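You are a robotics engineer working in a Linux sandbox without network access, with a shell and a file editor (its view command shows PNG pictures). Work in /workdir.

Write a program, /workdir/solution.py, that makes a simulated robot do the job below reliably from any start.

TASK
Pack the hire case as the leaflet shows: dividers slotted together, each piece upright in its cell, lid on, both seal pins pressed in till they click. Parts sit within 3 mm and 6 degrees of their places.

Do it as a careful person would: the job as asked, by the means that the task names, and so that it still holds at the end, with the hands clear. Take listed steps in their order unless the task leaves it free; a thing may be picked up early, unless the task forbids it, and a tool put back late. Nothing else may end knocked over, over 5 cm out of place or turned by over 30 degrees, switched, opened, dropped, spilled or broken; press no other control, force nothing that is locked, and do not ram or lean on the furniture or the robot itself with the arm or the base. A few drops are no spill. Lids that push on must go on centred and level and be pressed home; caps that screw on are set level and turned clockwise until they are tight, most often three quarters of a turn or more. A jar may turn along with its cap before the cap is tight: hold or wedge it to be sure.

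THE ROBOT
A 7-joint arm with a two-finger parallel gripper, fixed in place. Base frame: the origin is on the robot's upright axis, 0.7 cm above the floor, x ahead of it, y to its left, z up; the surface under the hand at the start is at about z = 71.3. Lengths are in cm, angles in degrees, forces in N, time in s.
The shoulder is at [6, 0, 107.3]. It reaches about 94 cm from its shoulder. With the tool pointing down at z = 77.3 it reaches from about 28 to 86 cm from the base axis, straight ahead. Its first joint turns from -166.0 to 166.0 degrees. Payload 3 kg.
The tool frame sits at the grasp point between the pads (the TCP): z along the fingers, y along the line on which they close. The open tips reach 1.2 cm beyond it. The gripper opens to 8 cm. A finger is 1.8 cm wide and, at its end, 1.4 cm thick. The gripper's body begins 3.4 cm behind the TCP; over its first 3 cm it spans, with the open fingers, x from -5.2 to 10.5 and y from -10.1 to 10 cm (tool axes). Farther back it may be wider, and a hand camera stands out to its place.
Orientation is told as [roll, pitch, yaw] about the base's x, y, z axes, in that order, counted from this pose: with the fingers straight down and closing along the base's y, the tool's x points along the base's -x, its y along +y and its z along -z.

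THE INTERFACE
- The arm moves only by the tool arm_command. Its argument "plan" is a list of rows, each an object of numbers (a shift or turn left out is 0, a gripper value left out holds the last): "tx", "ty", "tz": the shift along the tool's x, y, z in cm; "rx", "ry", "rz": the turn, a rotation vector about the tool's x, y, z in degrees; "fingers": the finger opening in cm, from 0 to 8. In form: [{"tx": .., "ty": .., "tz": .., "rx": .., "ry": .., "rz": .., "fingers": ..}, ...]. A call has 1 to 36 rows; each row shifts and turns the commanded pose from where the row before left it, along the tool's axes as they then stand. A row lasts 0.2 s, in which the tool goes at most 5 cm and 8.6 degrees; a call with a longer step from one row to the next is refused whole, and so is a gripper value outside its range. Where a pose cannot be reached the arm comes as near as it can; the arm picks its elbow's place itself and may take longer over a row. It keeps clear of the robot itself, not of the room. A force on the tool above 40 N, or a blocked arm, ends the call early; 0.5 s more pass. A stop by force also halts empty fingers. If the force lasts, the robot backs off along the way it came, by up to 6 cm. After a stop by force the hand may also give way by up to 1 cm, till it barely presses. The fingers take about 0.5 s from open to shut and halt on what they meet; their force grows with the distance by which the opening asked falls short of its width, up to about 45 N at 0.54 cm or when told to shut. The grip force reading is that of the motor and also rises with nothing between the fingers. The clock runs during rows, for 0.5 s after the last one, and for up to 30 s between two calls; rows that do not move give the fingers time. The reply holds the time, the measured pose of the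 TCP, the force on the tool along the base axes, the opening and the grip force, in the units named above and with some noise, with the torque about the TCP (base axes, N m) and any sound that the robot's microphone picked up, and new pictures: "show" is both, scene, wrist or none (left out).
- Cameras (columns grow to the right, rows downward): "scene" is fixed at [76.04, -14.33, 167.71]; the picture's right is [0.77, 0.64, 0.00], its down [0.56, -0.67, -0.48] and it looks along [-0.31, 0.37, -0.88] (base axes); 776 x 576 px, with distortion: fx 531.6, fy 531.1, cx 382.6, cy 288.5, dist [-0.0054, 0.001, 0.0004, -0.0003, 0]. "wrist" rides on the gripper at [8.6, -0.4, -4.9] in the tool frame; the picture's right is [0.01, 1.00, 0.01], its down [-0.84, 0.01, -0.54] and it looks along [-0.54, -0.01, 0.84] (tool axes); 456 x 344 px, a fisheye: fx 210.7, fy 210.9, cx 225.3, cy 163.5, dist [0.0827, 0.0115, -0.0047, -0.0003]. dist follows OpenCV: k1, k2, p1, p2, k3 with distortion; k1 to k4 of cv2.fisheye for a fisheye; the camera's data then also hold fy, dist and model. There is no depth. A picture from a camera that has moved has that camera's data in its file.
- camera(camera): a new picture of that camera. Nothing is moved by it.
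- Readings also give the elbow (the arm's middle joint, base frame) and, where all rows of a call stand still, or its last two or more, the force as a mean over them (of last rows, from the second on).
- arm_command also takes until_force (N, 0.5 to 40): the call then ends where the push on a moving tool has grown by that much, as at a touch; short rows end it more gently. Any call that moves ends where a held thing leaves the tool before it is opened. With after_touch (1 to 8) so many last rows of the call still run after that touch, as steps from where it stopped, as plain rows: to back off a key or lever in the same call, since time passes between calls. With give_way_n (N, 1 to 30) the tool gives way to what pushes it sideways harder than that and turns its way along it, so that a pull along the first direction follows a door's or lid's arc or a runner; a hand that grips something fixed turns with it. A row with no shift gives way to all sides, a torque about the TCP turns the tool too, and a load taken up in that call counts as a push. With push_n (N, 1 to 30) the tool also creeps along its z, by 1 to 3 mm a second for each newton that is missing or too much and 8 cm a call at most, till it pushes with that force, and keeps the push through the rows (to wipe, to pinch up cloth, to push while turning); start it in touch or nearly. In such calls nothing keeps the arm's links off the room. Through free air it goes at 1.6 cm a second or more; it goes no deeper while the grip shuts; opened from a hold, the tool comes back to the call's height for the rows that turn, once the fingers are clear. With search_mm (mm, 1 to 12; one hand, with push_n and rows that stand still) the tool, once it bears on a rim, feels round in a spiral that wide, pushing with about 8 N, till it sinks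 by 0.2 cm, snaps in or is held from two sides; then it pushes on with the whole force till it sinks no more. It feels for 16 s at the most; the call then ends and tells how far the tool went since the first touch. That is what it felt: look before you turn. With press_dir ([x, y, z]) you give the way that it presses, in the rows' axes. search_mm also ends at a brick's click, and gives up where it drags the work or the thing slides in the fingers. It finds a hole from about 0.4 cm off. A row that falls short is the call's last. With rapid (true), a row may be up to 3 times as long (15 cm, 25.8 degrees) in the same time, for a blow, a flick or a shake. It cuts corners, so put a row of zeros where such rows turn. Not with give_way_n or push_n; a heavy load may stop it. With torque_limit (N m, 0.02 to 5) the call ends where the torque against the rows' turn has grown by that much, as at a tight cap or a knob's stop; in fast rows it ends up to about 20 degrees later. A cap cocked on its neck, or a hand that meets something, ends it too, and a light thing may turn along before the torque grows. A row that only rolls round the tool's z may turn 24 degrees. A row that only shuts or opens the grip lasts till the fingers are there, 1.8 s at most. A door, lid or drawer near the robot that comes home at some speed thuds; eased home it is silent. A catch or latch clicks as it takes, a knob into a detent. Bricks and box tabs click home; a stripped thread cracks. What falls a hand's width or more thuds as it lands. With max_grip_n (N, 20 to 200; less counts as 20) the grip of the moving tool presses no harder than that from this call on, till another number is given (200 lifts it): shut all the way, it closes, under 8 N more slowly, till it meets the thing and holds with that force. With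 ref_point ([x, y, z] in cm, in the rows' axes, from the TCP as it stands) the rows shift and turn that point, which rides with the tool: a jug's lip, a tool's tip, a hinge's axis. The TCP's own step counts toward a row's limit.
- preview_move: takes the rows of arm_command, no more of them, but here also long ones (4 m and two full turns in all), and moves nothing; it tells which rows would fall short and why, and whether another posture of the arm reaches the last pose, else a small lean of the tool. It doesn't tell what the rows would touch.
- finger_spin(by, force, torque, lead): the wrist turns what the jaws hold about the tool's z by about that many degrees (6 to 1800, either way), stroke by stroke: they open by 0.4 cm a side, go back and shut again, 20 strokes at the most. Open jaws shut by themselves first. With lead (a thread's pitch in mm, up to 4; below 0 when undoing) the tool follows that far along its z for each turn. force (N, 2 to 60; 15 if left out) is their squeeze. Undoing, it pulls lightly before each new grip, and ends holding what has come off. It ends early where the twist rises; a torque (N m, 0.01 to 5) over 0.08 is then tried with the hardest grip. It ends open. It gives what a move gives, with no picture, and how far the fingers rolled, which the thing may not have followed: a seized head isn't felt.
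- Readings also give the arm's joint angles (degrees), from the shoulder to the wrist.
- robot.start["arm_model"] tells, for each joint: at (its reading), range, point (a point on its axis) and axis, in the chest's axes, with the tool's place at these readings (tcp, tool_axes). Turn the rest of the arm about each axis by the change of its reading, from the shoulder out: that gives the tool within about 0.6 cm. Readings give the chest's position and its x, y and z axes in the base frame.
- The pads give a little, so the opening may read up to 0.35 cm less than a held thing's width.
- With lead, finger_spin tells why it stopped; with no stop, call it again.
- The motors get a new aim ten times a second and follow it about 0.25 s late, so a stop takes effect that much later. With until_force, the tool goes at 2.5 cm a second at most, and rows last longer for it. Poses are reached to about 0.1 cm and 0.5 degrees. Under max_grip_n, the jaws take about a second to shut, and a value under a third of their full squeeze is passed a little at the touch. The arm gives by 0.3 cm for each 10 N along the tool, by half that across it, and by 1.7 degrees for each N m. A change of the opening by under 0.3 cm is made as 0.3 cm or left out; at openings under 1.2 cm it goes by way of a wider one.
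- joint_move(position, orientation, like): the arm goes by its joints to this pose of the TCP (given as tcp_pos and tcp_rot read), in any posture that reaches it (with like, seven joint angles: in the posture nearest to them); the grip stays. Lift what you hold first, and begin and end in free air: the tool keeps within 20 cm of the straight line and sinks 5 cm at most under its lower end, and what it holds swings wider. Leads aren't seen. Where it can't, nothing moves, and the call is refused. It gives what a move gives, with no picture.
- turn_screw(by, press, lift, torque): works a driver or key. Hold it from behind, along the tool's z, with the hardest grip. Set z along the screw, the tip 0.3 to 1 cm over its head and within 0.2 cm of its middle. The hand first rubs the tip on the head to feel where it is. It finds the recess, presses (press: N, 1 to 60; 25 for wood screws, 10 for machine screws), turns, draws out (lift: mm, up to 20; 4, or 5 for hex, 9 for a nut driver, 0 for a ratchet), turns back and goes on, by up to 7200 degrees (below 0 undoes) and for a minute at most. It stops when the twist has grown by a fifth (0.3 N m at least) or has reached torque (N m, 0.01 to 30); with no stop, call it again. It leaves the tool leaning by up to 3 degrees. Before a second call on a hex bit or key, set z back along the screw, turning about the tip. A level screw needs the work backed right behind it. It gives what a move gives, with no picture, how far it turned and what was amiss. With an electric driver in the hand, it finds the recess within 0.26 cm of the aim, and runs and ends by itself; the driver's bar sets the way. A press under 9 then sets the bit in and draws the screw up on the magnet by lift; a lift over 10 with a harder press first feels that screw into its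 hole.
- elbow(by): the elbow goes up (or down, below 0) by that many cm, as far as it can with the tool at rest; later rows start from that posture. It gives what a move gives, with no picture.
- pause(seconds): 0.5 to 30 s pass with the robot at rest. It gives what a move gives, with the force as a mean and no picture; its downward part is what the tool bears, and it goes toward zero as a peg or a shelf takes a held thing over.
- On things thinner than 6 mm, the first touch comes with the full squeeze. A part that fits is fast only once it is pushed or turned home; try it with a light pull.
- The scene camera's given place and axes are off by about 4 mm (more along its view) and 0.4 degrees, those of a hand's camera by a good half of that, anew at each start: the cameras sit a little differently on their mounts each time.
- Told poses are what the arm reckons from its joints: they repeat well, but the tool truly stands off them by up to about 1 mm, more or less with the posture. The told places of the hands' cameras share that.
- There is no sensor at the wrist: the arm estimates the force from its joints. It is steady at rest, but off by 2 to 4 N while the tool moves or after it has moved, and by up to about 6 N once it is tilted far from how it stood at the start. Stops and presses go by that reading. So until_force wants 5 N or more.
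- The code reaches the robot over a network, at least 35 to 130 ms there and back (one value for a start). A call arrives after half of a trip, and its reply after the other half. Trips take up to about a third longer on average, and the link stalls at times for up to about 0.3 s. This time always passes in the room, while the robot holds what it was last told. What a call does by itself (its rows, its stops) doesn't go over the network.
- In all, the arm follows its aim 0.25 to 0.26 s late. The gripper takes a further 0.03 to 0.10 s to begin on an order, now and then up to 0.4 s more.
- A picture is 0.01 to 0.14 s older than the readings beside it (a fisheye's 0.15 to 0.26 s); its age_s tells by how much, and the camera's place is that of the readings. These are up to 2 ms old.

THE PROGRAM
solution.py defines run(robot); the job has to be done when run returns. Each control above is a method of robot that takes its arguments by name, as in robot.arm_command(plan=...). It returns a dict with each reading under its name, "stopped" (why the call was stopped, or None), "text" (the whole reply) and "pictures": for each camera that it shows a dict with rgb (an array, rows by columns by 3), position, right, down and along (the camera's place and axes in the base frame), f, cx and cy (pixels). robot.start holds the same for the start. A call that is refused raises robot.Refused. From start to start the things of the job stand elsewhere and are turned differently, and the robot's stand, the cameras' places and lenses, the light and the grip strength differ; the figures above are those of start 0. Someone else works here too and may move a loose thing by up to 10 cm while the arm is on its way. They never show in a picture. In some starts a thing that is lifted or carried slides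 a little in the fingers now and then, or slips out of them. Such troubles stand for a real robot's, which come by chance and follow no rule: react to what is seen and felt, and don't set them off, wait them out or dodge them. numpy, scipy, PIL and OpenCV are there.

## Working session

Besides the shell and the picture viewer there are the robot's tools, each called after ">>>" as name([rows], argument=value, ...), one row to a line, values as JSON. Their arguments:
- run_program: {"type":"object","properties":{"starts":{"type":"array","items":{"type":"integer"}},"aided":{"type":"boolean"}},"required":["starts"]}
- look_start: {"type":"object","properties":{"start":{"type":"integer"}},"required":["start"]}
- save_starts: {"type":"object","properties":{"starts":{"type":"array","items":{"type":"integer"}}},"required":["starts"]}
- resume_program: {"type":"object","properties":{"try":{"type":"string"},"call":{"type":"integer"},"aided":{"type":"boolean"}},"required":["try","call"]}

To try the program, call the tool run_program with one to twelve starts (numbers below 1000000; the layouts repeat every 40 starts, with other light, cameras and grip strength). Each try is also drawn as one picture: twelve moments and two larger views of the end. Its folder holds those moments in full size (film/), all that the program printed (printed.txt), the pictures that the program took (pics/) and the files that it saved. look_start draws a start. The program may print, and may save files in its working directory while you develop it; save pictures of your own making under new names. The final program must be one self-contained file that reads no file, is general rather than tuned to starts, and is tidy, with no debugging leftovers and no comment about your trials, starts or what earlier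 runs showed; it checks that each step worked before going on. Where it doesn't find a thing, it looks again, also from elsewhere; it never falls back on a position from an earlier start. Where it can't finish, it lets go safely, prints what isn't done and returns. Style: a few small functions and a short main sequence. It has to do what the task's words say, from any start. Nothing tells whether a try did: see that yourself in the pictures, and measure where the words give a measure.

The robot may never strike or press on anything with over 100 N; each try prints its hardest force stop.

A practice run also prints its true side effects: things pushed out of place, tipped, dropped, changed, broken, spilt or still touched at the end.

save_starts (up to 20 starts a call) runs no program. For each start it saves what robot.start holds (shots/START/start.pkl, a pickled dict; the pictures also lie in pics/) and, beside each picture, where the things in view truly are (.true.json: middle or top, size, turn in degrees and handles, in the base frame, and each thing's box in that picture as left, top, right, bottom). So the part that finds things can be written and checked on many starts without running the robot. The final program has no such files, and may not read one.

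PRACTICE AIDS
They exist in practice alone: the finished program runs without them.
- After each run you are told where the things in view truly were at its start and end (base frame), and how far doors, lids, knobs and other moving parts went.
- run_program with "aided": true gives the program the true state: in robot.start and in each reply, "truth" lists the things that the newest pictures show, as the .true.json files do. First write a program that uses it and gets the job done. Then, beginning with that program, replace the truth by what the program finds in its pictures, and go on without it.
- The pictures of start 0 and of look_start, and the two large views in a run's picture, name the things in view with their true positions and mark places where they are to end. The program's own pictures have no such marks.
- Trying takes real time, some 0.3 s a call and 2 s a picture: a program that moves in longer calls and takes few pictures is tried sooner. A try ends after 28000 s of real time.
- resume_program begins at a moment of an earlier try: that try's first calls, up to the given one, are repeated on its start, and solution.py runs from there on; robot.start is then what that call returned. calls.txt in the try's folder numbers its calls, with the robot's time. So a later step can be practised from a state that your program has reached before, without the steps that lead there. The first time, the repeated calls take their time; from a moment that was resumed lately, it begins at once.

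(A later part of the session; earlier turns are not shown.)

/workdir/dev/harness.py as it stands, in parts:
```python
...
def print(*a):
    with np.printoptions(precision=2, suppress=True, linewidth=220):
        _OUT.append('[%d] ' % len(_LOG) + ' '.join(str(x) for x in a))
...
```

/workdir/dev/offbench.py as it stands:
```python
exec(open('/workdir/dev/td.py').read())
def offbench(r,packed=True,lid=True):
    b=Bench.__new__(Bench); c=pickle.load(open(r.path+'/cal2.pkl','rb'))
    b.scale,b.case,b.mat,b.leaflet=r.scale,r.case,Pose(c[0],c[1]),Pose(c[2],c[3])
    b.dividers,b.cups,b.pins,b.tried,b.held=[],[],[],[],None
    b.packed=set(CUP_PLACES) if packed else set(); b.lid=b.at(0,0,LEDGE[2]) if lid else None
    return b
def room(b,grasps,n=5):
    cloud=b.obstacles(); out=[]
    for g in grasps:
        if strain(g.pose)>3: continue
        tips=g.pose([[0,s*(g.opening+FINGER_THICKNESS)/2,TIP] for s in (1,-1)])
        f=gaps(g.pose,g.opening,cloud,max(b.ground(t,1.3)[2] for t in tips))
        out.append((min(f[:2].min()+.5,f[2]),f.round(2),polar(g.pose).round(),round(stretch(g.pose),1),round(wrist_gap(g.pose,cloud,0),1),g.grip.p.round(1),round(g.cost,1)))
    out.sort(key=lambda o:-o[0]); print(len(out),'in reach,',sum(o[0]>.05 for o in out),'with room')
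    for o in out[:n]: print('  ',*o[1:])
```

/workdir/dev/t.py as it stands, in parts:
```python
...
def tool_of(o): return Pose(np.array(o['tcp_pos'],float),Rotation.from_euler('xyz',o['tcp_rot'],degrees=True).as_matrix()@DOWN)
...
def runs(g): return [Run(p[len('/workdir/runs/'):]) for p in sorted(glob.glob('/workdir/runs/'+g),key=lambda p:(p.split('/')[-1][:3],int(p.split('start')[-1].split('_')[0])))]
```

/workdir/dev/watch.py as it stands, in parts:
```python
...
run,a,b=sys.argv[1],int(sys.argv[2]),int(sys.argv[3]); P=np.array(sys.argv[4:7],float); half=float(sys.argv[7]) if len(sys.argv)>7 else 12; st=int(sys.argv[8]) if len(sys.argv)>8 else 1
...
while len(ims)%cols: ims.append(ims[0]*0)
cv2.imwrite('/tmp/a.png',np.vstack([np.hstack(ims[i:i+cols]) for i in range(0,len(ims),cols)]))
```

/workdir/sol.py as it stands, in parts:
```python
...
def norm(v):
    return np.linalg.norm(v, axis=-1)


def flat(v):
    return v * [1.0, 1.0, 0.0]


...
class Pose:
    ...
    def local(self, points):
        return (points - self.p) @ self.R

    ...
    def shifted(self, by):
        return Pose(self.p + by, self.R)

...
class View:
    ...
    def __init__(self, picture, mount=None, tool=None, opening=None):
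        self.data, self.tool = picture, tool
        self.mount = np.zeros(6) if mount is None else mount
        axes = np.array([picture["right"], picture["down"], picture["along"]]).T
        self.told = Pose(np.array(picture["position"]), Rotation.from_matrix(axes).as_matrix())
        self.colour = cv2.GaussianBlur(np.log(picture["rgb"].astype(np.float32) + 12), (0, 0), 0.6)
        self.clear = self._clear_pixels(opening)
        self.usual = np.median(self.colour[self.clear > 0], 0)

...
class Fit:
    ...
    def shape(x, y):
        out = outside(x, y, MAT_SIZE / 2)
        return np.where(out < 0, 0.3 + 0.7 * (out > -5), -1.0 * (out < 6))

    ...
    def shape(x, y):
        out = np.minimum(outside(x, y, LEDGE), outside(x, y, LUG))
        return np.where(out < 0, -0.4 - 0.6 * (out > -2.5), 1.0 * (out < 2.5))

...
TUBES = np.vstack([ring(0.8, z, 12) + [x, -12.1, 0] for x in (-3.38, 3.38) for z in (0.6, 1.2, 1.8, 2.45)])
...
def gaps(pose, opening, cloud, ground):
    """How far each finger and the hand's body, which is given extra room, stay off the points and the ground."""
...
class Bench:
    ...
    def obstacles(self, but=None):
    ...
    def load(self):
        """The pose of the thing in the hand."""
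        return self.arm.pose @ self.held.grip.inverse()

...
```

```bash
cd /workdir; ls runs/072_start206 runs/072_start206/film; ls runs/072_start206/pics | tail -4; grep -v "s arm_command$\|s preview_move$\|s joint_move$" runs/072_start206/calls.txt | head; cat runs/072_start206/printed.txt
cat > /tmp/m.py <<'E'
import numpy as np
from scipy.optimize import least_squares
# true end places from the reply: 2 long, 3 short, 4 shot, 4 votive, 3 pots
D={
195:(129,"50.3 30.6 45.5 26.8 51.8 23.9 44.0 33.6 47.9 28.7 41.1 27.2 45.0 22.4 54.7 30.2 50.7 34.9 53.7 21.6 49.9 26.3 42.1 35.9 46.0 31.0 48.9 17.6 46.9 39.8 37.3 31.9"),
196:(135,"57.3 46.6 53.1 42.3 51.0 48.7 59.4 40.3 55.2 44.5 61.5 46.5 48.9 42.2 57.3 50.7 53.2 38.0 57.4 42.4 53.2 46.5 48.9 50.8 61.6 38.1 57.4 33.9 65.7 42.3 53.0 55.0"),
197:(135,"51.1 37.4 55.2 41.4 53.2 39.4 49.1 43.5 57.2 35.3 47.1 37.2 55.2 45.4 59.3 41.3 51.1 33.2 51.1 41.5 47.1 45.5 55.2 37.3 59.2 33.2 63.3 37.3 43.0 41.3 55.1 29.1"),
198:(136,"48.1 44.0 44.1 39.8 46.1 41.9 41.9 45.9 50.2 37.9 52.1 44.0 48.1 48.0 44.0 35.5 40.0 39.8 39.9 48.1 44.0 43.9 48.1 39.8 52.3 35.7 43.9 52.1 56.3 39.9 48.3 31.5"),
199:(142,"38.2 48.5 34.5 43.8 36.3 46.1 31.7 49.8 41.0 42.4 34.9 39.6 30.3 43.3 37.8 52.6 42.4 48.9 29.4 51.7 43.4 40.6 34.1 48.1 38.8 44.3 25.7 47.0 39.7 35.7 47.0 45.3"),
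200:(135,"42.1 29.7 46.2 33.8 48.2 27.6 40.1 35.8 44.1 31.7 42.0 25.6 37.8 29.8 50.2 33.8 46.2 37.9 38.0 37.9 50.2 25.6 46.1 29.7 42.0 33.7 42.2 42.0 33.9 33.8 54.3 29.7"),
201:(140,"42.8 51.5 46.6 55.9 44.7 53.7 40.3 57.4 49.1 49.9 38.7 51.1 46.3 59.9 43.1 47.3 50.6 56.2 42.4 55.5 38.1 59.3 51.3 48.0 46.8 51.8 55.0 52.5 47.7 43.6 34.3 54.9"),
202:(131,"48.8 30.0 44.3 26.1 50.5 23.6 42.7 32.6 46.6 28.1 53.1 29.6 44.0 21.8 40.1 26.3 49.1 34.0 44.6 30.2 40.7 34.8 48.5 25.7 52.3 21.2 45.3 38.6 36.4 30.7 56.9 25.1"),
203:(136,"42.5 40.8 38.2 36.3 40.4 38.5 35.9 42.8 44.8 34.3 46.9 40.9 33.8 36.2 38.2 31.8 42.4 45.2 42.6 36.4 47.1 32.1 38.2 40.7 33.7 45.0 29.4 40.5 42.8 27.6 51.4 36.5"),
204:(136,"48.4 51.7 44.4 47.5 46.4 49.6 42.2 53.6 50.6 45.6 40.2 47.4 44.5 43.5 48.2 55.9 52.5 52.0 44.3 51.7 48.5 47.6 52.6 43.6 40.0 55.7 48.6 39.4 35.9 51.4 56.7 47.7"),
205:(136,"49.7 49.0 45.5 44.7 43.3 51.1 52.0 42.7 47.6 46.9 49.6 53.3 41.2 44.6 53.9 49.2 45.5 40.4 45.5 48.9 49.8 44.8 41.1 53.1 54.1 40.6 49.9 36.3 45.2 57.4 36.9 48.8"),
206:(138,"41.0 39.7 36.9 35.1 38.9 37.4 34.3 41.5 43.5 33.2 37.1 30.7 32.5 34.9 45.4 39.8 40.8 44.0 41.2 35.2 45.8 31.3 36.6 39.5 32.1 43.6 50.0 35.7 41.7 26.4 28.0 39.0")}
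for k,(yaw,t) in D.items():
    v=np.array(t.split(),float); P=v[::2]+1j*v[1::2]; c=P[:5].mean()
    L=(P-c)*np.exp(-1j*np.radians(yaw)); K=np.round(L.real/3)*3+3j*np.round(L.imag/3)
    g=np.vdot(K,L)/np.vdot(K,K); E=abs(L-K*g)
    kinds=all(abs(q.real)==3 and abs(q.imag)==6 for q in K[5:9]) and all(q.imag==0 for q in K[9:13]) and all(abs(q.real)==9 and abs(q.imag)==6 for q in K[13:]) and len(set(K))==16
    print(k,'scale %.3f dyaw %.2f'%(abs(g),np.degrees(np.angle(g))),'dividers %.2f pieces %.2f'%(E[:5].max(),E[5:].max()),'cells right',kinds)
E
python3 /tmp/m.py
```

```text
runs/072_start206:
calls.txt
film
film.png
pics
printed.txt
solution.py

runs/072_start206/film:
00_0s.png
01_40s.png
02_99s.png
03_156s.png
04_226s.png
05_357s.png
06_500s.png
07_767s.png
08_897s.png
09_1047s.png
10_1292s.png
11_1466s.png
598_wrist.json
598_wrist.png
611_wrist.json
611_wrist.png
1 0.1 s camera
The case is packed and sealed.
195 scale 1.028 dyaw 0.03 dividers 0.09 pieces 0.13 cells right True
196 scale 0.994 dyaw 0.21 dividers 0.06 pieces 0.17 cells right True
197 scale 0.960 dyaw -0.21 dividers 0.04 pieces 0.19 cells right True
198 scale 0.969 dyaw -0.51 dividers 0.08 pieces 0.23 cells right True
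199 scale 0.994 dyaw -0.49 dividers 0.05 pieces 0.19 cells right True
200 scale 0.964 dyaw -0.28 dividers 0.04 pieces 0.22 cells right True
201 scale 0.966 dyaw -0.34 dividers 0.04 pieces 0.13 cells right True
202 scale 0.988 dyaw -0.22 dividers 0.06 pieces 0.27 cells right True
203 scale 1.035 dyaw 0.12 dividers 0.07 pieces 0.15 cells right True
204 scale 0.971 dyaw 0.33 dividers 0.03 pieces 0.20 cells right True
205 scale 1.003 dyaw 0.15 dividers 0.05 pieces 0.13 cells right True
206 scale 1.031 dyaw -0.17 dividers 0.06 pieces 0.18 cells right True
```

View /workdir/runs/072_start206/film.png

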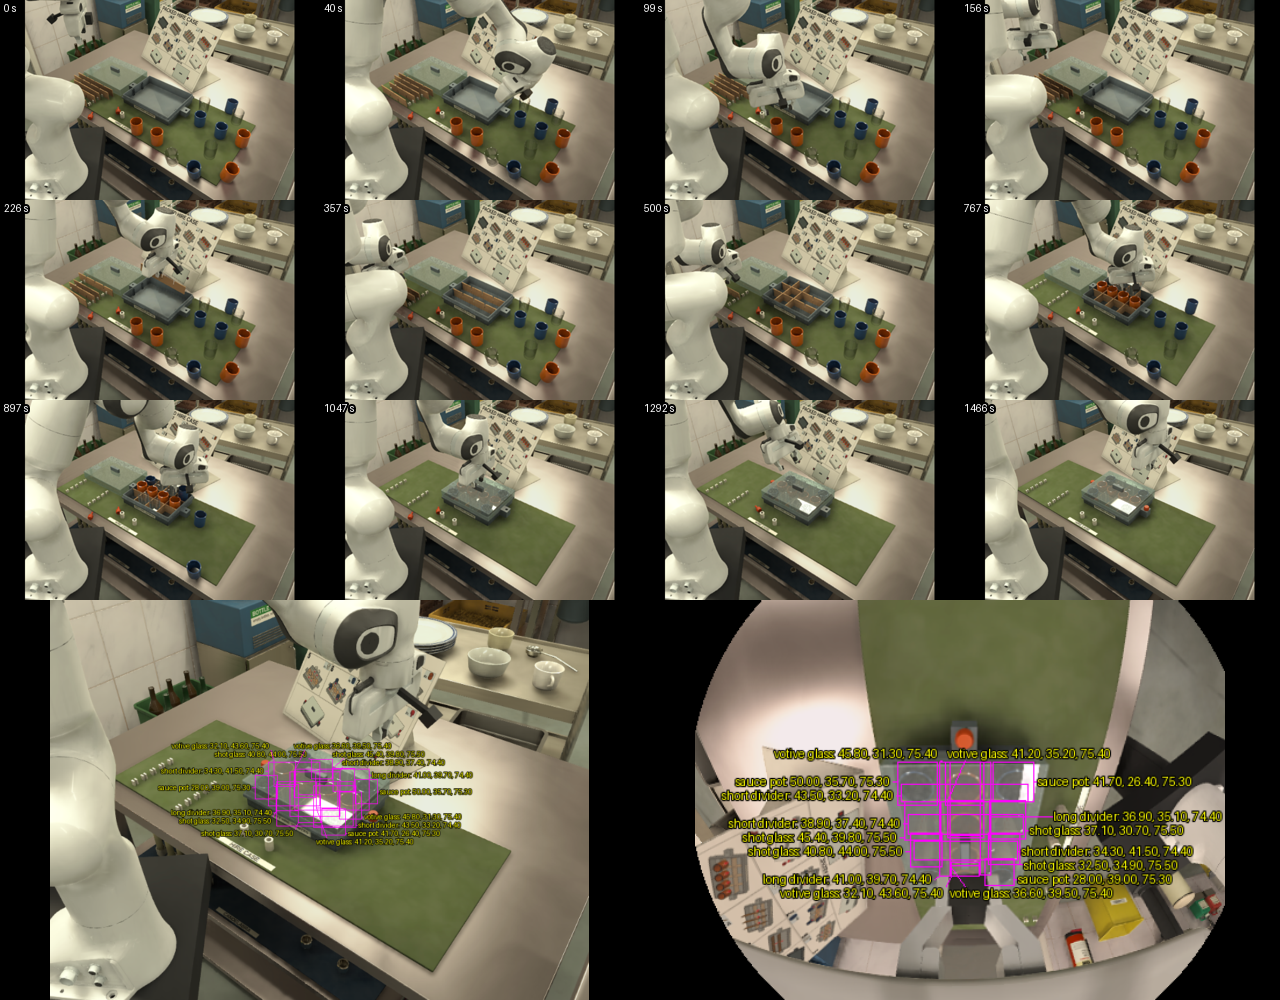

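```bash
cd /workdir; rm -f /tmp/a.png; python3 - <<'E'
import cv2,glob,numpy as np
ims=[]
for s in range(195,207):
    im=cv2.imread(sorted(glob.glob(f'runs/072_start{s}/film/11_*'))[0]); h,w=im.shape[:2]
    c=im[int(h*.30):int(h*.70),int(w*.30):int(w*.70)]; c=cv2.resize(c,(480,356),interpolation=cv2.INTER_CUBIC); cv2.putText(c,str(s),(5,22),0,.8,(0,255,255),2); ims.append(c)
print(h,w)
cv2.imwrite('/tmp/a.png',np.vstack([np.hstack(ims[i:i+4]) for i in (0,4,8)]))
E
ls runs/072_start206/pics; cat dev/watch.py | head -30; sed -n 1,6p runs/072_start206/calls.txt
```

```text
400 640
000_scene.json
000_scene.png
000_wrist.json
000_wrist.png
001_scene.json
001_scene.png
002_wrist.json
002_wrist.png
003_wrist.json
003_wrist.png
005_wrist.json
005_wrist.png
006_wrist.json
006_wrist.png
008_wrist.json
008_wrist.png
009_wrist.json
009_wrist.png
011_wrist.json
011_wrist.png
012_wrist.json
012_wrist.png
016_wrist.json
016_wrist.png
017_wrist.json
017_wrist.png
019_wrist.json
019_wrist.png
020_wrist.json
020_wrist.png
022_wrist.json
022_wrist.png
023_wrist.json
023_wrist.png
025_wrist.json
025_wrist.png
026_wrist.json
026_wrist.png
028_wrist.json
028_wrist.png
030_wrist.json
030_wrist.png
031_wrist.json
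031_wrist.png
033_wrist.json
033_wrist.png
034_wrist.json
034_wrist.png
036_wrist.json
036_wrist.png
037_wrist.json
037_wrist.png
039_wrist.json
039_wrist.png
040_wrist.json
040_wrist.png
042_wrist.json
042_wrist.png
043_wrist.json
043_wrist.png
045_wrist.json
045_wrist.png
046_wrist.json
046_wrist.png
048_wrist.json
048_wrist.png
049_wrist.json
049_wrist.png
051_wrist.json
051_wrist.png
052_wrist.json
052_wrist.png
054_wrist.json
054_wrist.png
055_wrist.json
055_wrist.png
057_wrist.json
057_wrist.png
058_wrist.json
058_wrist.png
064_wrist.json
064_wrist.png
066_wrist.json
066_wrist.png
067_wrist.json
067_wrist.png
068_wrist.json
068_wrist.png
070_wrist.json
070_wrist.png
071_wrist.json
071_wrist.png
072_wrist.json
072_wrist.png
075_wrist.json
075_wrist.png
076_wrist.json
076_wrist.png
084_wrist.json
084_wrist.png
097_wrist.json
097_wrist.png
098_wrist.json
098_wrist.png
099_wrist.json
099_wrist.png
101_wrist.json
101_wrist.png
102_wrist.json
102_wrist.png
103_wrist.json
103_wrist.png
104_wrist.json
104_wrist.png
106_wrist.json
106_wrist.png
107_wrist.json
107_wrist.png
109_wrist.json
109_wrist.png
110_wrist.json
110_wrist.png
118_wrist.json
118_wrist.png
130_wrist.json
130_wrist.png
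132_wrist.json
132_wrist.png
133_wrist.json
133_wrist.png
134_wrist.json
134_wrist.png
135_wrist.json
135_wrist.png
136_wrist.json
136_wrist.png
138_wrist.json
138_wrist.png
139_wrist.json
139_wrist.png
140_wrist.json
140_wrist.png
142_wrist.json
142_wrist.png
143_wrist.json
143_wrist.png
151_wrist.json
151_wrist.png
163_wrist.json
163_wrist.png
164_wrist.json
164_wrist.png
165_wrist.json
165_wrist.png
167_wrist.json
167_wrist.png
168_wrist.json
168_wrist.png
169_wrist.json
169_wrist.png
170_wrist.json
170_wrist.png
171_wrist.json
171_wrist.png
172_wrist.json
172_wrist.png
174_wrist.json
174_wrist.png
176_wrist.json
176_wrist.png
183_wrist.json
183_wrist.png
195_wrist.json
195_wrist.png
196_wrist.json
196_wrist.png
197_wrist.json
197_wrist.png
198_wrist.json
198_wrist.png
200_wrist.json
200_wrist.png
201_wrist.json
201_wrist.png
202_wrist.json
202_wrist.png
203_wrist.json
203_wrist.png
204_wrist.json
204_wrist.png
206_wrist.json
206_wrist.png
207_wrist.json
207_wrist.png
215_wrist.json
215_wrist.png
227_wrist.json
227_wrist.png
228_wrist.json
228_wrist.png
229_wrist.json
229_wrist.png
230_wrist.json
230_wrist.png
231_wrist.json
231_wrist.png
232_wrist.json
232_wrist.png
233_wrist.json
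233_wrist.png
234_wrist.json
234_wrist.png
235_wrist.json
235_wrist.png
238_wrist.json
238_wrist.png
251_wrist.json
251_wrist.png
253_wrist.json
253_wrist.png
269_wrist.json
269_wrist.png
271_wrist.json
271_wrist.png
287_wrist.json
287_wrist.png
291_wrist.json
291_wrist.png
304_wrist.json
304_wrist.png
305_wrist.json
305_wrist.png
306_wrist.json
306_wrist.png
307_wrist.json
307_wrist.png
309_wrist.json
309_wrist.png
322_wrist.json
322_wrist.png
324_wrist.json
324_wrist.png
337_wrist.json
337_wrist.png
339_wrist.json
339_wrist.png
351_wrist.json
351_wrist.png
353_wrist.json
353_wrist.png
371_wrist.json
371_wrist.png
373_wrist.json
373_wrist.png
386_wrist.json
386_wrist.png
388_wrist.json
388_wrist.png
404_wrist.json
404_wrist.png
415_wrist.json
415_wrist.png
417_wrist.json
417_wrist.png
430_wrist.json
430_wrist.png
432_wrist.json
432_wrist.png
447_wrist.json
447_wrist.png
449_wrist.json
449_wrist.png
450_wrist.json
450_wrist.png
451_wrist.json
451_wrist.png
452_wrist.json
452_wrist.png
454_wrist.json
454_wrist.png
470_wrist.json
470_wrist.png
471_wrist.json
471_wrist.png
472_wrist.json
472_wrist.png
473_wrist.json
473_wrist.png
474_wrist.json
474_wrist.png
475_wrist.json
475_wrist.png
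476_wrist.json
476_wrist.png
477_wrist.json
477_wrist.png
478_wrist.json
478_wrist.png
480_wrist.json
480_wrist.png
498_wrist.json
498_wrist.png
499_wrist.json
499_wrist.png
500_wrist.json
500_wrist.png
501_wrist.json
501_wrist.png
502_wrist.json
502_wrist.png
503_wrist.json
503_wrist.png
505_wrist.json
505_wrist.png
518_wrist.json
518_wrist.png
524_wrist.json
524_wrist.png
525_wrist.json
525_wrist.png
526_wrist.json
526_wrist.png
527_wrist.json
527_wrist.png
528_wrist.json
528_wrist.png
531_wrist.json
531_wrist.png
534_wrist.json
534_wrist.png
535_wrist.json
535_wrist.png
536_wrist.json
536_wrist.png
537_wrist.json
537_wrist.png
538_wrist.json
538_wrist.png
541_wrist.json
541_wrist.png
543_wrist.json
543_wrist.png
551_wrist.json
551_wrist.png
552_wrist.json
552_wrist.png
554_wrist.json
554_wrist.png
555_wrist.json
555_wrist.png
556_wrist.json
556_wrist.png
557_wrist.json
557_wrist.png
561_wrist.json
561_wrist.png
575_wrist.json
575_wrist.png
576_wrist.json
576_wrist.png
578_wrist.json
578_wrist.png
580_wrist.json
580_wrist.png
594_wrist.json
594_wrist.png
595_wrist.json
595_wrist.png
596_wrist.json
596_wrist.png
598_wrist.json
598_wrist.png
611_wrist.json
611_wrist.png
# usage: watch.py RUN from to x y z [half] [step]: crops of wrist pictures round a point
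import sys; sys.path.insert(0,'/workdir')
import cv2,glob,json,numpy as np
from sol import *
run,a,b=sys.argv[1],int(sys.argv[2]),int(sys.argv[3]); P=np.array(sys.argv[4:7],float); half=float(sys.argv[7]) if len(sys.argv)>7 else 12; st=int(sys.argv[8]) if len(sys.argv)>8 else 1
fs=sorted(glob.glob(f'/workdir/runs/{run}/pics/*_wrist.png'),key=lambda f:int(f.split('/')[-1].split('_')[0]))
ims=[]
for f in fs:
    n=int(f.split('/')[-1].split('_')[0])
    if not a<=n<=b: continue
    d=json.load(open(f[:-4]+'.json')); d['rgb']=cv2.imread(f)[...,::-1].copy(); v=View(d)
    q=v.project(P)
    if not v.shows(q) or v.camera.local(P)[2]<3: continue
    w=min(half*d['f']/norm(v.camera.p-P),200); k=214/(2*w)
    im=cv2.warpAffine(d['rgb'][...,::-1],np.array([[k,0,-k*(q[0]-w)],[0,k,-k*(q[1]-w)]]),(214,214),flags=cv2.INTER_CUBIC)
    cv2.putText(im,str(n),(5,18),0,.6,(0,0,255),2); ims.append(im)
print(len(ims)); ims=ims[::st][:35]; cols=7
while len(ims)%cols: ims.append(ims[0]*0)
cv2.imwrite('/tmp/a.png',np.vstack([np.hstack(ims[i:i+cols]) for i in range(0,len(ims),cols)]))
1 0.1 s camera
2 3.5 s arm_command
3 6.2 s arm_command
4 9.2 s arm_command
5 13.8 s arm_command
6 18.3 s arm_command
```

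View /tmp/a.png

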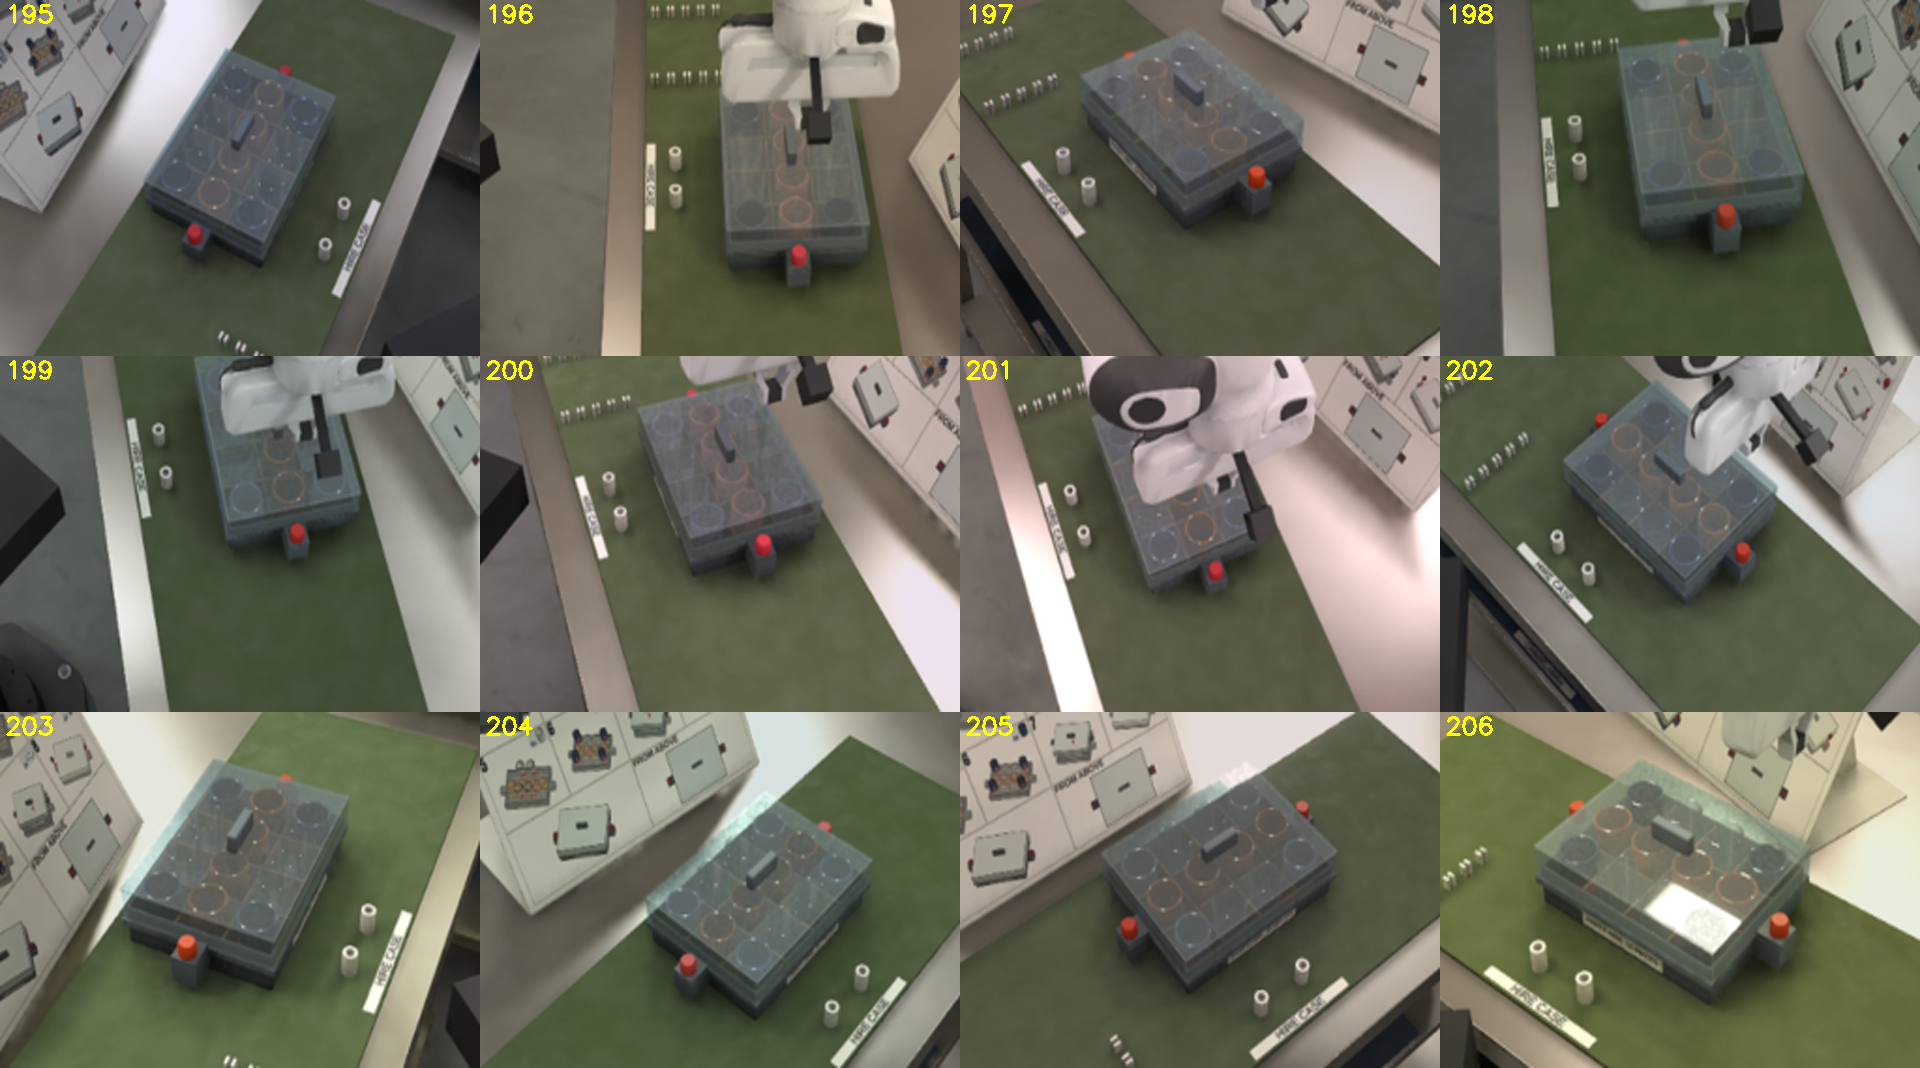

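```bash
cd /workdir; rm -f /tmp/a.png /tmp/b.png; python3 - <<'E'
import sys; sys.path.insert(0,'/workdir')
import cv2,glob,json,numpy as np
from sol import *
ims=[]
for s,P in ((196,(55.2,44.5,78)),(199,(36.3,46.1,77.5)),(201,(44.7,53.7,79))):
    fs=sorted(glob.glob(f'runs/072_start{s}/pics/*_wrist.png'))[::-1]; P=np.array(P)
    for f in fs:
        d=json.load(open(f[:-4]+'.json')); c=np.array(d['position'])
        if norm(flat(c-P))<4 and c[2]-P[2]>20: break
    im=cv2.imread(f); cv2.putText(im,f'{s} {f[-13:-10]}/{fs[0][-13:-10]}',(5,22),0,.7,(0,255,255),2); ims.append(im)
    for g in fs[fs.index(f)+1:][:1]: ims.append(cv2.imread(g))
cv2.imwrite('/tmp/a.png',np.vstack([np.hstack(ims[::2]),np.hstack(ims[1::2])]))
ims=[]
for n in (473,480,498,505,518,524,527,531,534,541,543,551):
    f=f'runs/072_start206/pics/{n}_wrist.png'; im=cv2.imread(f); cv2.putText(im,str(n),(5,22),0,.7,(0,255,255),2); ims.append(im)
cv2.imwrite('/tmp/b.png',np.vstack([np.hstack(ims[i:i+4]) for i in (0,4,8)]))
print(json.load(open(f[:-4]+'.json')).keys())
E
awk 'NR>=425 && NR<=510{printf "%s:%.1f%s ",$1,$2-t,($4=="arm_command"?"":substr($4,1,1))} {t=$2}' runs/072_start206/calls.txt
```

```text
dict_keys(['position', 'right', 'down', 'along', 'f', 'cx', 'cy', 'fy', 'dist', 'model', 'age_s'])
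425:4.6 426:0.9p 427:4.4 428:3.0 429:2.0 430:3.0 431:0.4p 432:1.2 433:3.1 434:2.2p 435:0.2p 436:2.0 437:5.8 438:3.6 439:2.0 440:2.8 441:2.0 442:1.6 443:1.6 444:4.5 445:2.4 446:5.7 447:4.0 448:2.6 449:5.7 450:0.6p 451:4.6 452:3.1 453:2.0 454:3.7 455:2.1 456:0.1p 457:7.3 458:2.5 459:2.0 460:3.0 461:1.8 462:1.6 463:3.4 464:5.5 465:1.2 466:2.0 467:4.6 468:1.8 469:2.4 470:4.6 471:2.8 472:2.7 473:5.6 474:5.1p 475:5.0 476:3.5 477:1.6 478:3.4 479:2.7 480:4.6 481:2.8 482:2.7 483:2.6 484:2.5j 485:5.0 486:5.5p 487:3.0 488:3.3 489:2.0 490:1.9 491:0.9 492:1.6 493:1.6 494:1.7 495:4.3 496:2.6 497:4.7 498:2.8 499:2.6 500:5.7 501:5.3p 502:5.4 503:1.2j 504:3.2 505:3.0 506:2.1 507:2.8 508:2.1p 509:0.1p 510:2.1 
```

View /tmp/a.png

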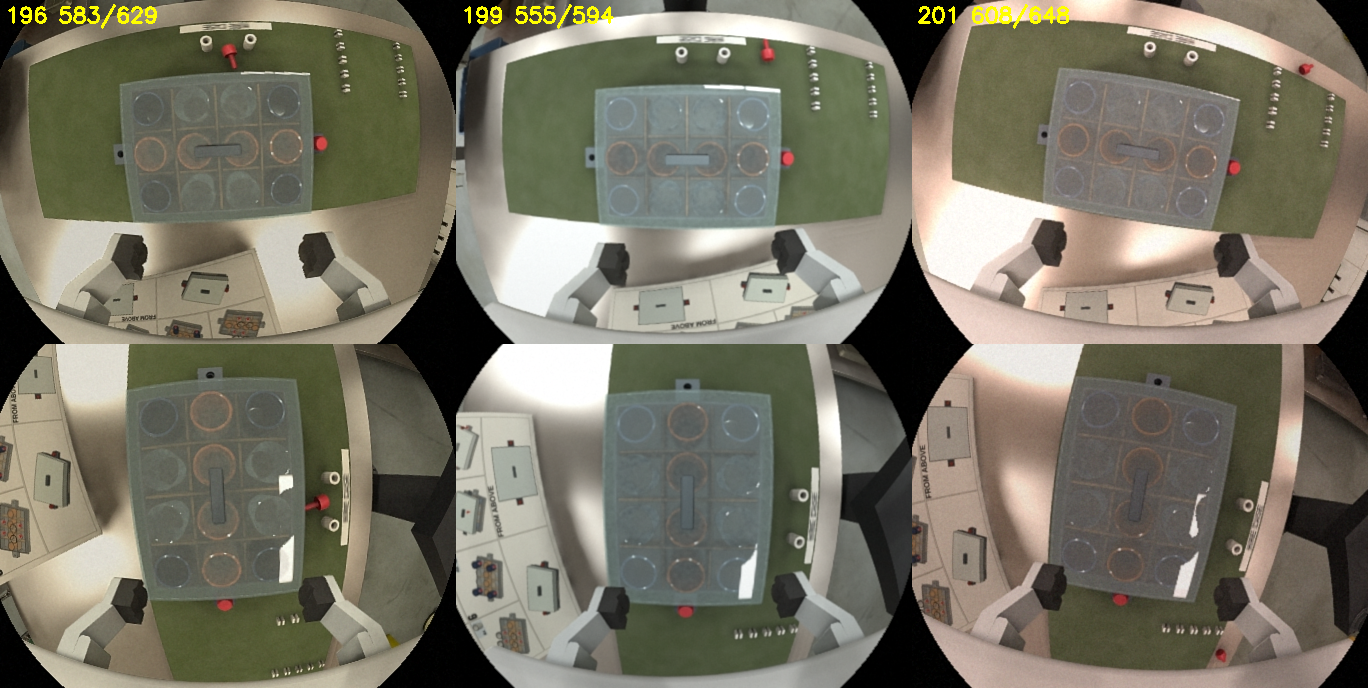

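View /tmp/b.png

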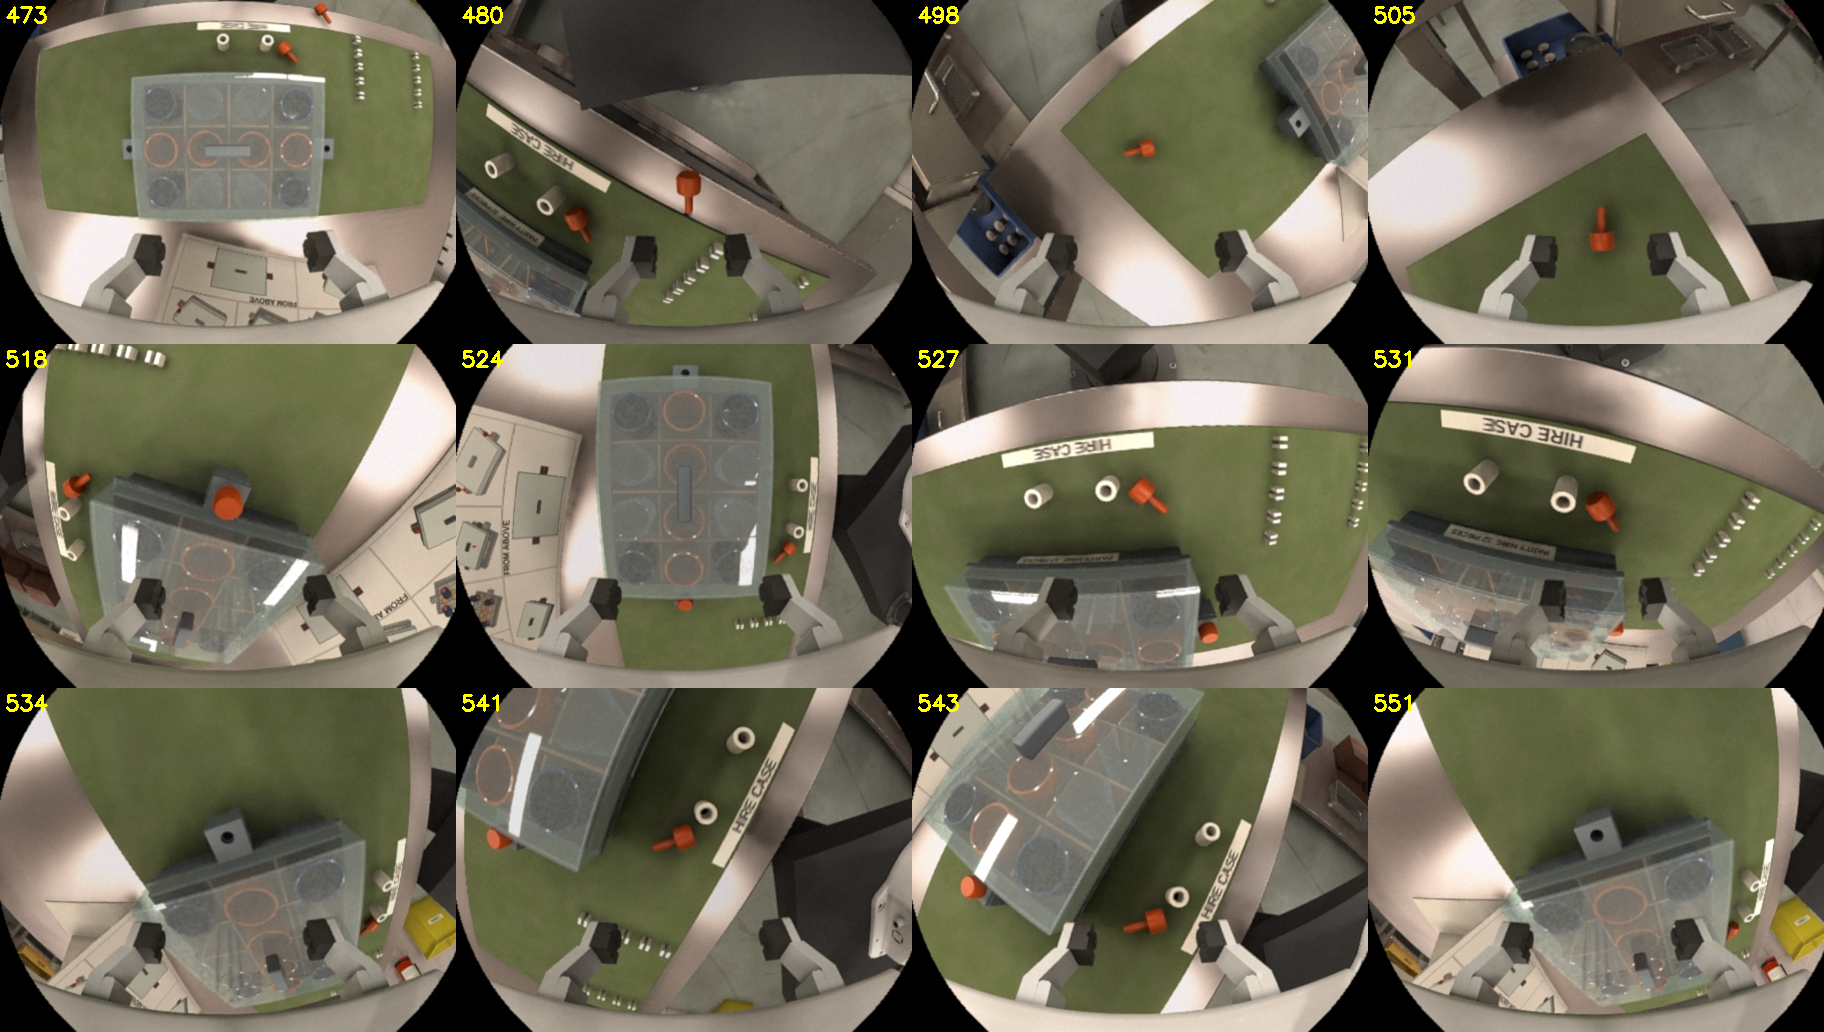

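```bash
cd /workdir; cp solution.py dev/final_072.py; cat > solution.py <<'E'
def run(robot):
    print(robot.start["text"][:700])
E
```

```text
(no output)
```

>>> resume_program(try="072_start206", call=490, aided=true)

```text
start 206: the program ran to its end; ended at 1279 s after 0 calls; force stops 1, the hardest at 62 N; side effects: none; picture: runs/073_start206/film.png
truly, at the start (base frame, cm): long divider middle [7.5, 49.3, 74.0], turned 138.0 degrees; long divider middle [9.3, 51.3, 74.0], turned 138.0 degrees; short divider middle [0.7, 43.0, 74.0], turned 137.0 degrees; short divider middle [3.9, 45.3, 74.0], turned 138.0 degrees; short divider middle [5.7, 47.3, 74.0], turned 138.0 degrees; shot glass middle [41.4, 4.0, 74.8], turned -110.0 degrees; shot glass middle [55.4, 5.9, 75.1], turned -141.0 degrees; shot glass middle [70.3, 21.8, 75.1], turned 105.0 degrees; shot glass middle [58.5, 30.4, 75.1], turned 174.0 degrees; votive glass middle [59.6, -3.6, 74.7], turned 58.0 degrees; votive glass middle [29.3, 19.8, 75.0], turned 11.0 degrees; votive glass middle [68.7, 10.3, 75.0], turned -4.0 degrees; votive glass middle [36.9, 13.7, 75.0], turned 72.0 degrees; sauce pot middle [70.1, 28.9, 74.6], turned -170.0 degrees; sauce pot middle [48.2, -1.7, 74.7], turned 64.0 degrees; sauce pot middle [54.9, 21.9, 74.9], turned -122.0 degrees
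truly, at the end (base frame, cm): long divider middle [41.0, 39.6, 74.4], turned 138.0 degrees; long divider middle [36.9, 35.1, 74.4], turned 138.0 degrees; short divider middle [38.9, 37.4, 74.4], turned 48.0 degrees; short divider middle [34.3, 41.5, 74.4], turned 48.0 degrees; short divider middle [43.5, 33.2, 74.4], turned 48.0 degrees; shot glass middle [37.1, 30.7, 75.5], turned -63.0 degrees; shot glass middle [32.5, 34.9, 75.5], turned -93.0 degrees; shot glass middle [45.4, 39.8, 75.5], turned 138.0 degrees; shot glass middle [40.8, 44.0, 75.5], turned -167.0 degrees; votive glass middle [41.2, 35.2, 75.4], turned -179.0 degrees; votive glass middle [45.8, 31.2, 75.4], turned 14.0 degrees; votive glass middle [36.6, 39.5, 75.4], turned 59.0 degrees; votive glass middle [32.1, 43.6, 75.4], turned 90.0 degrees; sauce pot middle [49.9, 35.7, 75.3], turned -153.0 degrees; sauce pot middle [41.7, 26.4, 75.3], turned 114.0 degrees; sauce pot middle [27.9, 39.0, 75.3], turned -105.0 degrees
clock: 1278.9
tcp_pos: [21.57, 32.3, 73.91]
tcp_rot: [0.0, 43.8, 167.7]
ft_force: [1.4, 0.8, 0.9]
mean force: [1.38, 1.0, 1.16]
wrist_torque: [-0.04, 0.24, -0.18]
width: 3.42
grasp_force: 0.0
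joint angles: [47.6, 29.3, 27.7, 147.9, -90.8, 56.6, -8.3]
elbow: [17.89, 18.7, 131.31]
joints allow a turn about the tool's z of: [120.0, -200.0]
chest position: [-0.0, -0.01, 107.3]
chest axes: [[1.0, 0.0, 0.0], [0.0, 1.0, 0.0], [0.0, 0.0, 1.0]]
stops so far: 1, the hardest at 62 N
stopped in row 7: the held thing left the tool; the commanded pose is now the measured one
```

>>> resume_program(try="072_start206", call=476, aided=true)

```text
start 206: the program ran to its end; ended at 1235 s after 0 calls; force stops 1, the hardest at 62 N; side effects: hc board is still touched; picture: runs/074_start206/film.png
truly, at the start (base frame, cm): long divider middle [7.5, 49.3, 74.0], turned 138.0 degrees; long divider middle [9.3, 51.3, 74.0], turned 138.0 degrees; short divider middle [0.7, 43.0, 74.0], turned 137.0 degrees; short divider middle [3.9, 45.3, 74.0], turned 138.0 degrees; short divider middle [5.7, 47.3, 74.0], turned 138.0 degrees; shot glass middle [41.4, 4.0, 74.8], turned -110.0 degrees; shot glass middle [55.4, 5.9, 75.1], turned -141.0 degrees; shot glass middle [70.3, 21.8, 75.1], turned 105.0 degrees; shot glass middle [58.5, 30.4, 75.1], turned 174.0 degrees; votive glass middle [59.6, -3.6, 74.7], turned 58.0 degrees; votive glass middle [29.3, 19.8, 75.0], turned 11.0 degrees; votive glass middle [68.7, 10.3, 75.0], turned -4.0 degrees; votive glass middle [36.9, 13.7, 75.0], turned 72.0 degrees; sauce pot middle [70.1, 28.9, 74.6], turned -170.0 degrees; sauce pot middle [48.2, -1.7, 74.7], turned 64.0 degrees; sauce pot middle [54.9, 21.9, 74.9], turned -122.0 degrees
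truly, at the end (base frame, cm): long divider middle [41.0, 39.6, 74.4], turned 138.0 degrees; long divider middle [36.9, 35.1, 74.4], turned 138.0 degrees; short divider middle [38.9, 37.4, 74.4], turned 48.0 degrees; short divider middle [34.3, 41.5, 74.4], turned 48.0 degrees; short divider middle [43.5, 33.2, 74.4], turned 48.0 degrees; shot glass middle [37.1, 30.7, 75.5], turned -63.0 degrees; shot glass middle [32.5, 34.9, 75.5], turned -93.0 degrees; shot glass middle [45.4, 39.8, 75.5], turned 138.0 degrees; shot glass middle [40.8, 44.0, 75.5], turned -167.0 degrees; votive glass middle [41.2, 35.2, 75.4], turned -179.0 degrees; votive glass middle [45.8, 31.2, 75.4], turned 14.0 degrees; votive glass middle [36.6, 39.5, 75.4], turned 59.0 degrees; votive glass middle [32.1, 43.6, 75.4], turned 90.0 degrees; sauce pot middle [49.9, 35.7, 75.3], turned -153.0 degrees; sauce pot middle [41.7, 26.4, 75.3], turned 114.0 degrees; sauce pot middle [27.9, 39.0, 75.3], turned -105.0 degrees
clock: 1235.3
tcp_pos: [21.46, 31.44, 75.84]
tcp_rot: [0.1, -4.1, 62.6]
ft_force: [-1.1, 1.8, 3.5]
wrist_torque: [-0.1, -0.02, 0.05]
width: 4.07
grasp_force: 0.1
joint angles: [63.2, 19.3, 7.4, 161.9, 28.9, -5.9, -21.3]
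elbow: [13.2, 16.71, 134.4]
joints allow a turn about the tool's z of: [180.0, -270.0]
chest position: [-0.0, -0.02, 107.3]
chest axes: [[1.0, 0.0, 0.0], [0.0, 1.0, 0.0001], [0.0, -0.0001, 1.0]]
stops so far: 1, the hardest at 62 N
stopped in row 13: the force on the tool passed its limit at 62 N (the readings are from after the stop); the commanded pose is now the measured one
```

```bash
cd /workdir; cp dev/final_072.py solution.py; cmp solution.py runs/072_start206/solution.py && echo "restored"
```

```text
restored
```

```bash
cd /workdir; cat > /tmp/q10.py <<'E'
exec(open('/workdir/dev/offbench.py').read())
n=0
for r in runs('04[12]*')+runs('051*')+runs('06[2567]*')+runs('070*'):
    if not hasattr(r,'scale') or not os.path.exists(r.path+'/cal2.pkl'): continue
    b=offbench(r); tubes=b.mat(b.scale*TUBES); allc=b.obstacles()
    for i,(nm,kw,o,st) in enumerate(r.L):
        if st.endswith('pick_pin/look_from/go/follow/_command') and o['pictures']:
            js=[j for j in range(i+1,min(i+3,len(r.L))) if 'lower' in r.L[j][3]]
            if not js: continue
            e=r.L[js[-1]][2]; t=tool_of(e); n+=1
            z=b.mat.local(t.p)[2]; low=t.shifted((1.5-z)*Z)
            g=gaps(low,e['width'],tubes,0)[:2].min()
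            if g<0.5 or (e['stopped'] and z>1.9): print(r.path[14:],i,'tube gap %.2f z %.1f'%(g,z),'w',e['width'],(e['stopped'] or '')[40:70])
print(n)
for p in sorted(glob.glob('/workdir/runs/0[3-7]*/log.pkl')):
    try: L=pickle.load(open(p,'rb'))
    except Exception: continue
    for i,l in enumerate(L):
        s=l[2].get('stopped') or ''
        if 'passed its limit' in s and i: print(p[14:-8],i,l[3][-62:-9],s[11:17],s[57:66],len(l[1].get('plan',[])))
E
python3 /tmp/q10.py
```

```text
041_start86 472 tube gap -0.20 z 2.1 w 4.0 
041_start95 494 tube gap 0.33 z 1.7 w 4.81 
041_start96 518 tube gap 0.06 z 1.7 w 2.81 
042_start107 489 tube gap 0.37 z 1.6 w 5.17 
051_start126 621 tube gap -0.16 z 2.1 w 4.0 
051_start131 529 tube gap 9.00 z 3.4 w 5.09 changed by as much as was aske
062_start156 446 tube gap -0.20 z 3.9 w 2.78  changed by as much as was ask
062_start156 456 tube gap -0.22 z 3.9 w 2.85  changed by as much as was ask
062_start156 466 tube gap -0.19 z 3.8 w 3.94 changed by as much as was aske
062_start156 477 tube gap -0.19 z 3.8 w 3.94 changed by as much as was aske
062_start156 488 tube gap -0.29 z 2.1 w 3.17 changed by as much as was aske
062_start156 499 tube gap -0.34 z 2.1 w 3.23 changed by as much as was aske
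062_start156 510 tube gap -0.16 z 3.9 w 2.85  passed its limit at 40 N (the
066_start166 535 tube gap -0.17 z 1.5 w 3.96 
066_start171 454 tube gap 9.00 z 3.4 w 5.09 changed by as much as was aske
066_start175 487 tube gap 0.38 z 1.6 w 5.54 
070_start187 510 tube gap 0.33 z 1.6 w 5.2 
070_start189 611 tube gap 9.00 z 2.2 w 5.09 changed by as much as was aske
344
030_start2 467 ng_pin/take_pin/pick_pin/take/reach/lower/feel/follow row 7: at 40 N ( 7
031_start16 454 ng_pin/take_pin/pick_pin/take/reach/lower/feel/follow row 6: at 40 N ( 7
032_start54 46 divider/take_divider/pinch_divider/take/close_on/grip row 5: at 852 N  6
032_start54 64 able/survey_cups/examine_cup/look_at/look_from/follow row 12  at 45 N  19
033_start94 505 ng_pin/take_pin/pick_pin/take/reach/lower/feel/follow row 7: at 40 N ( 7
036_start70 105 divider/take_divider/pinch_divider/take/close_on/grip row 4: at 42 N ( 6
036_start75 180 ing_divider/<genexpr>/insert_divider/sink/feel/follow row 18  at 40 N  23
042_start108 99 r/take_divider/pinch_divider/take/close/close_on/grip row 4: at 40 N ( 6
045_start120 39 vider/take_divider/slide_lid/take/close/close_on/grip row 7: at 40 N ( 10
045_start92 162 r/take_divider/pinch_divider/take/close/close_on/grip row 6: at 40 N ( 7
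062_start156 511 ng_pin/take_pin/pick_pin/take/reach/lower/feel/follow row 12  at 40 N  12
062_start160 446 close_case/persist/bring_lid/release/grip row 1: at 40 N ( 4
066_start166 99 r/take_divider/pinch_divider/take/close/close_on/grip row 5: at 129 N  7
```

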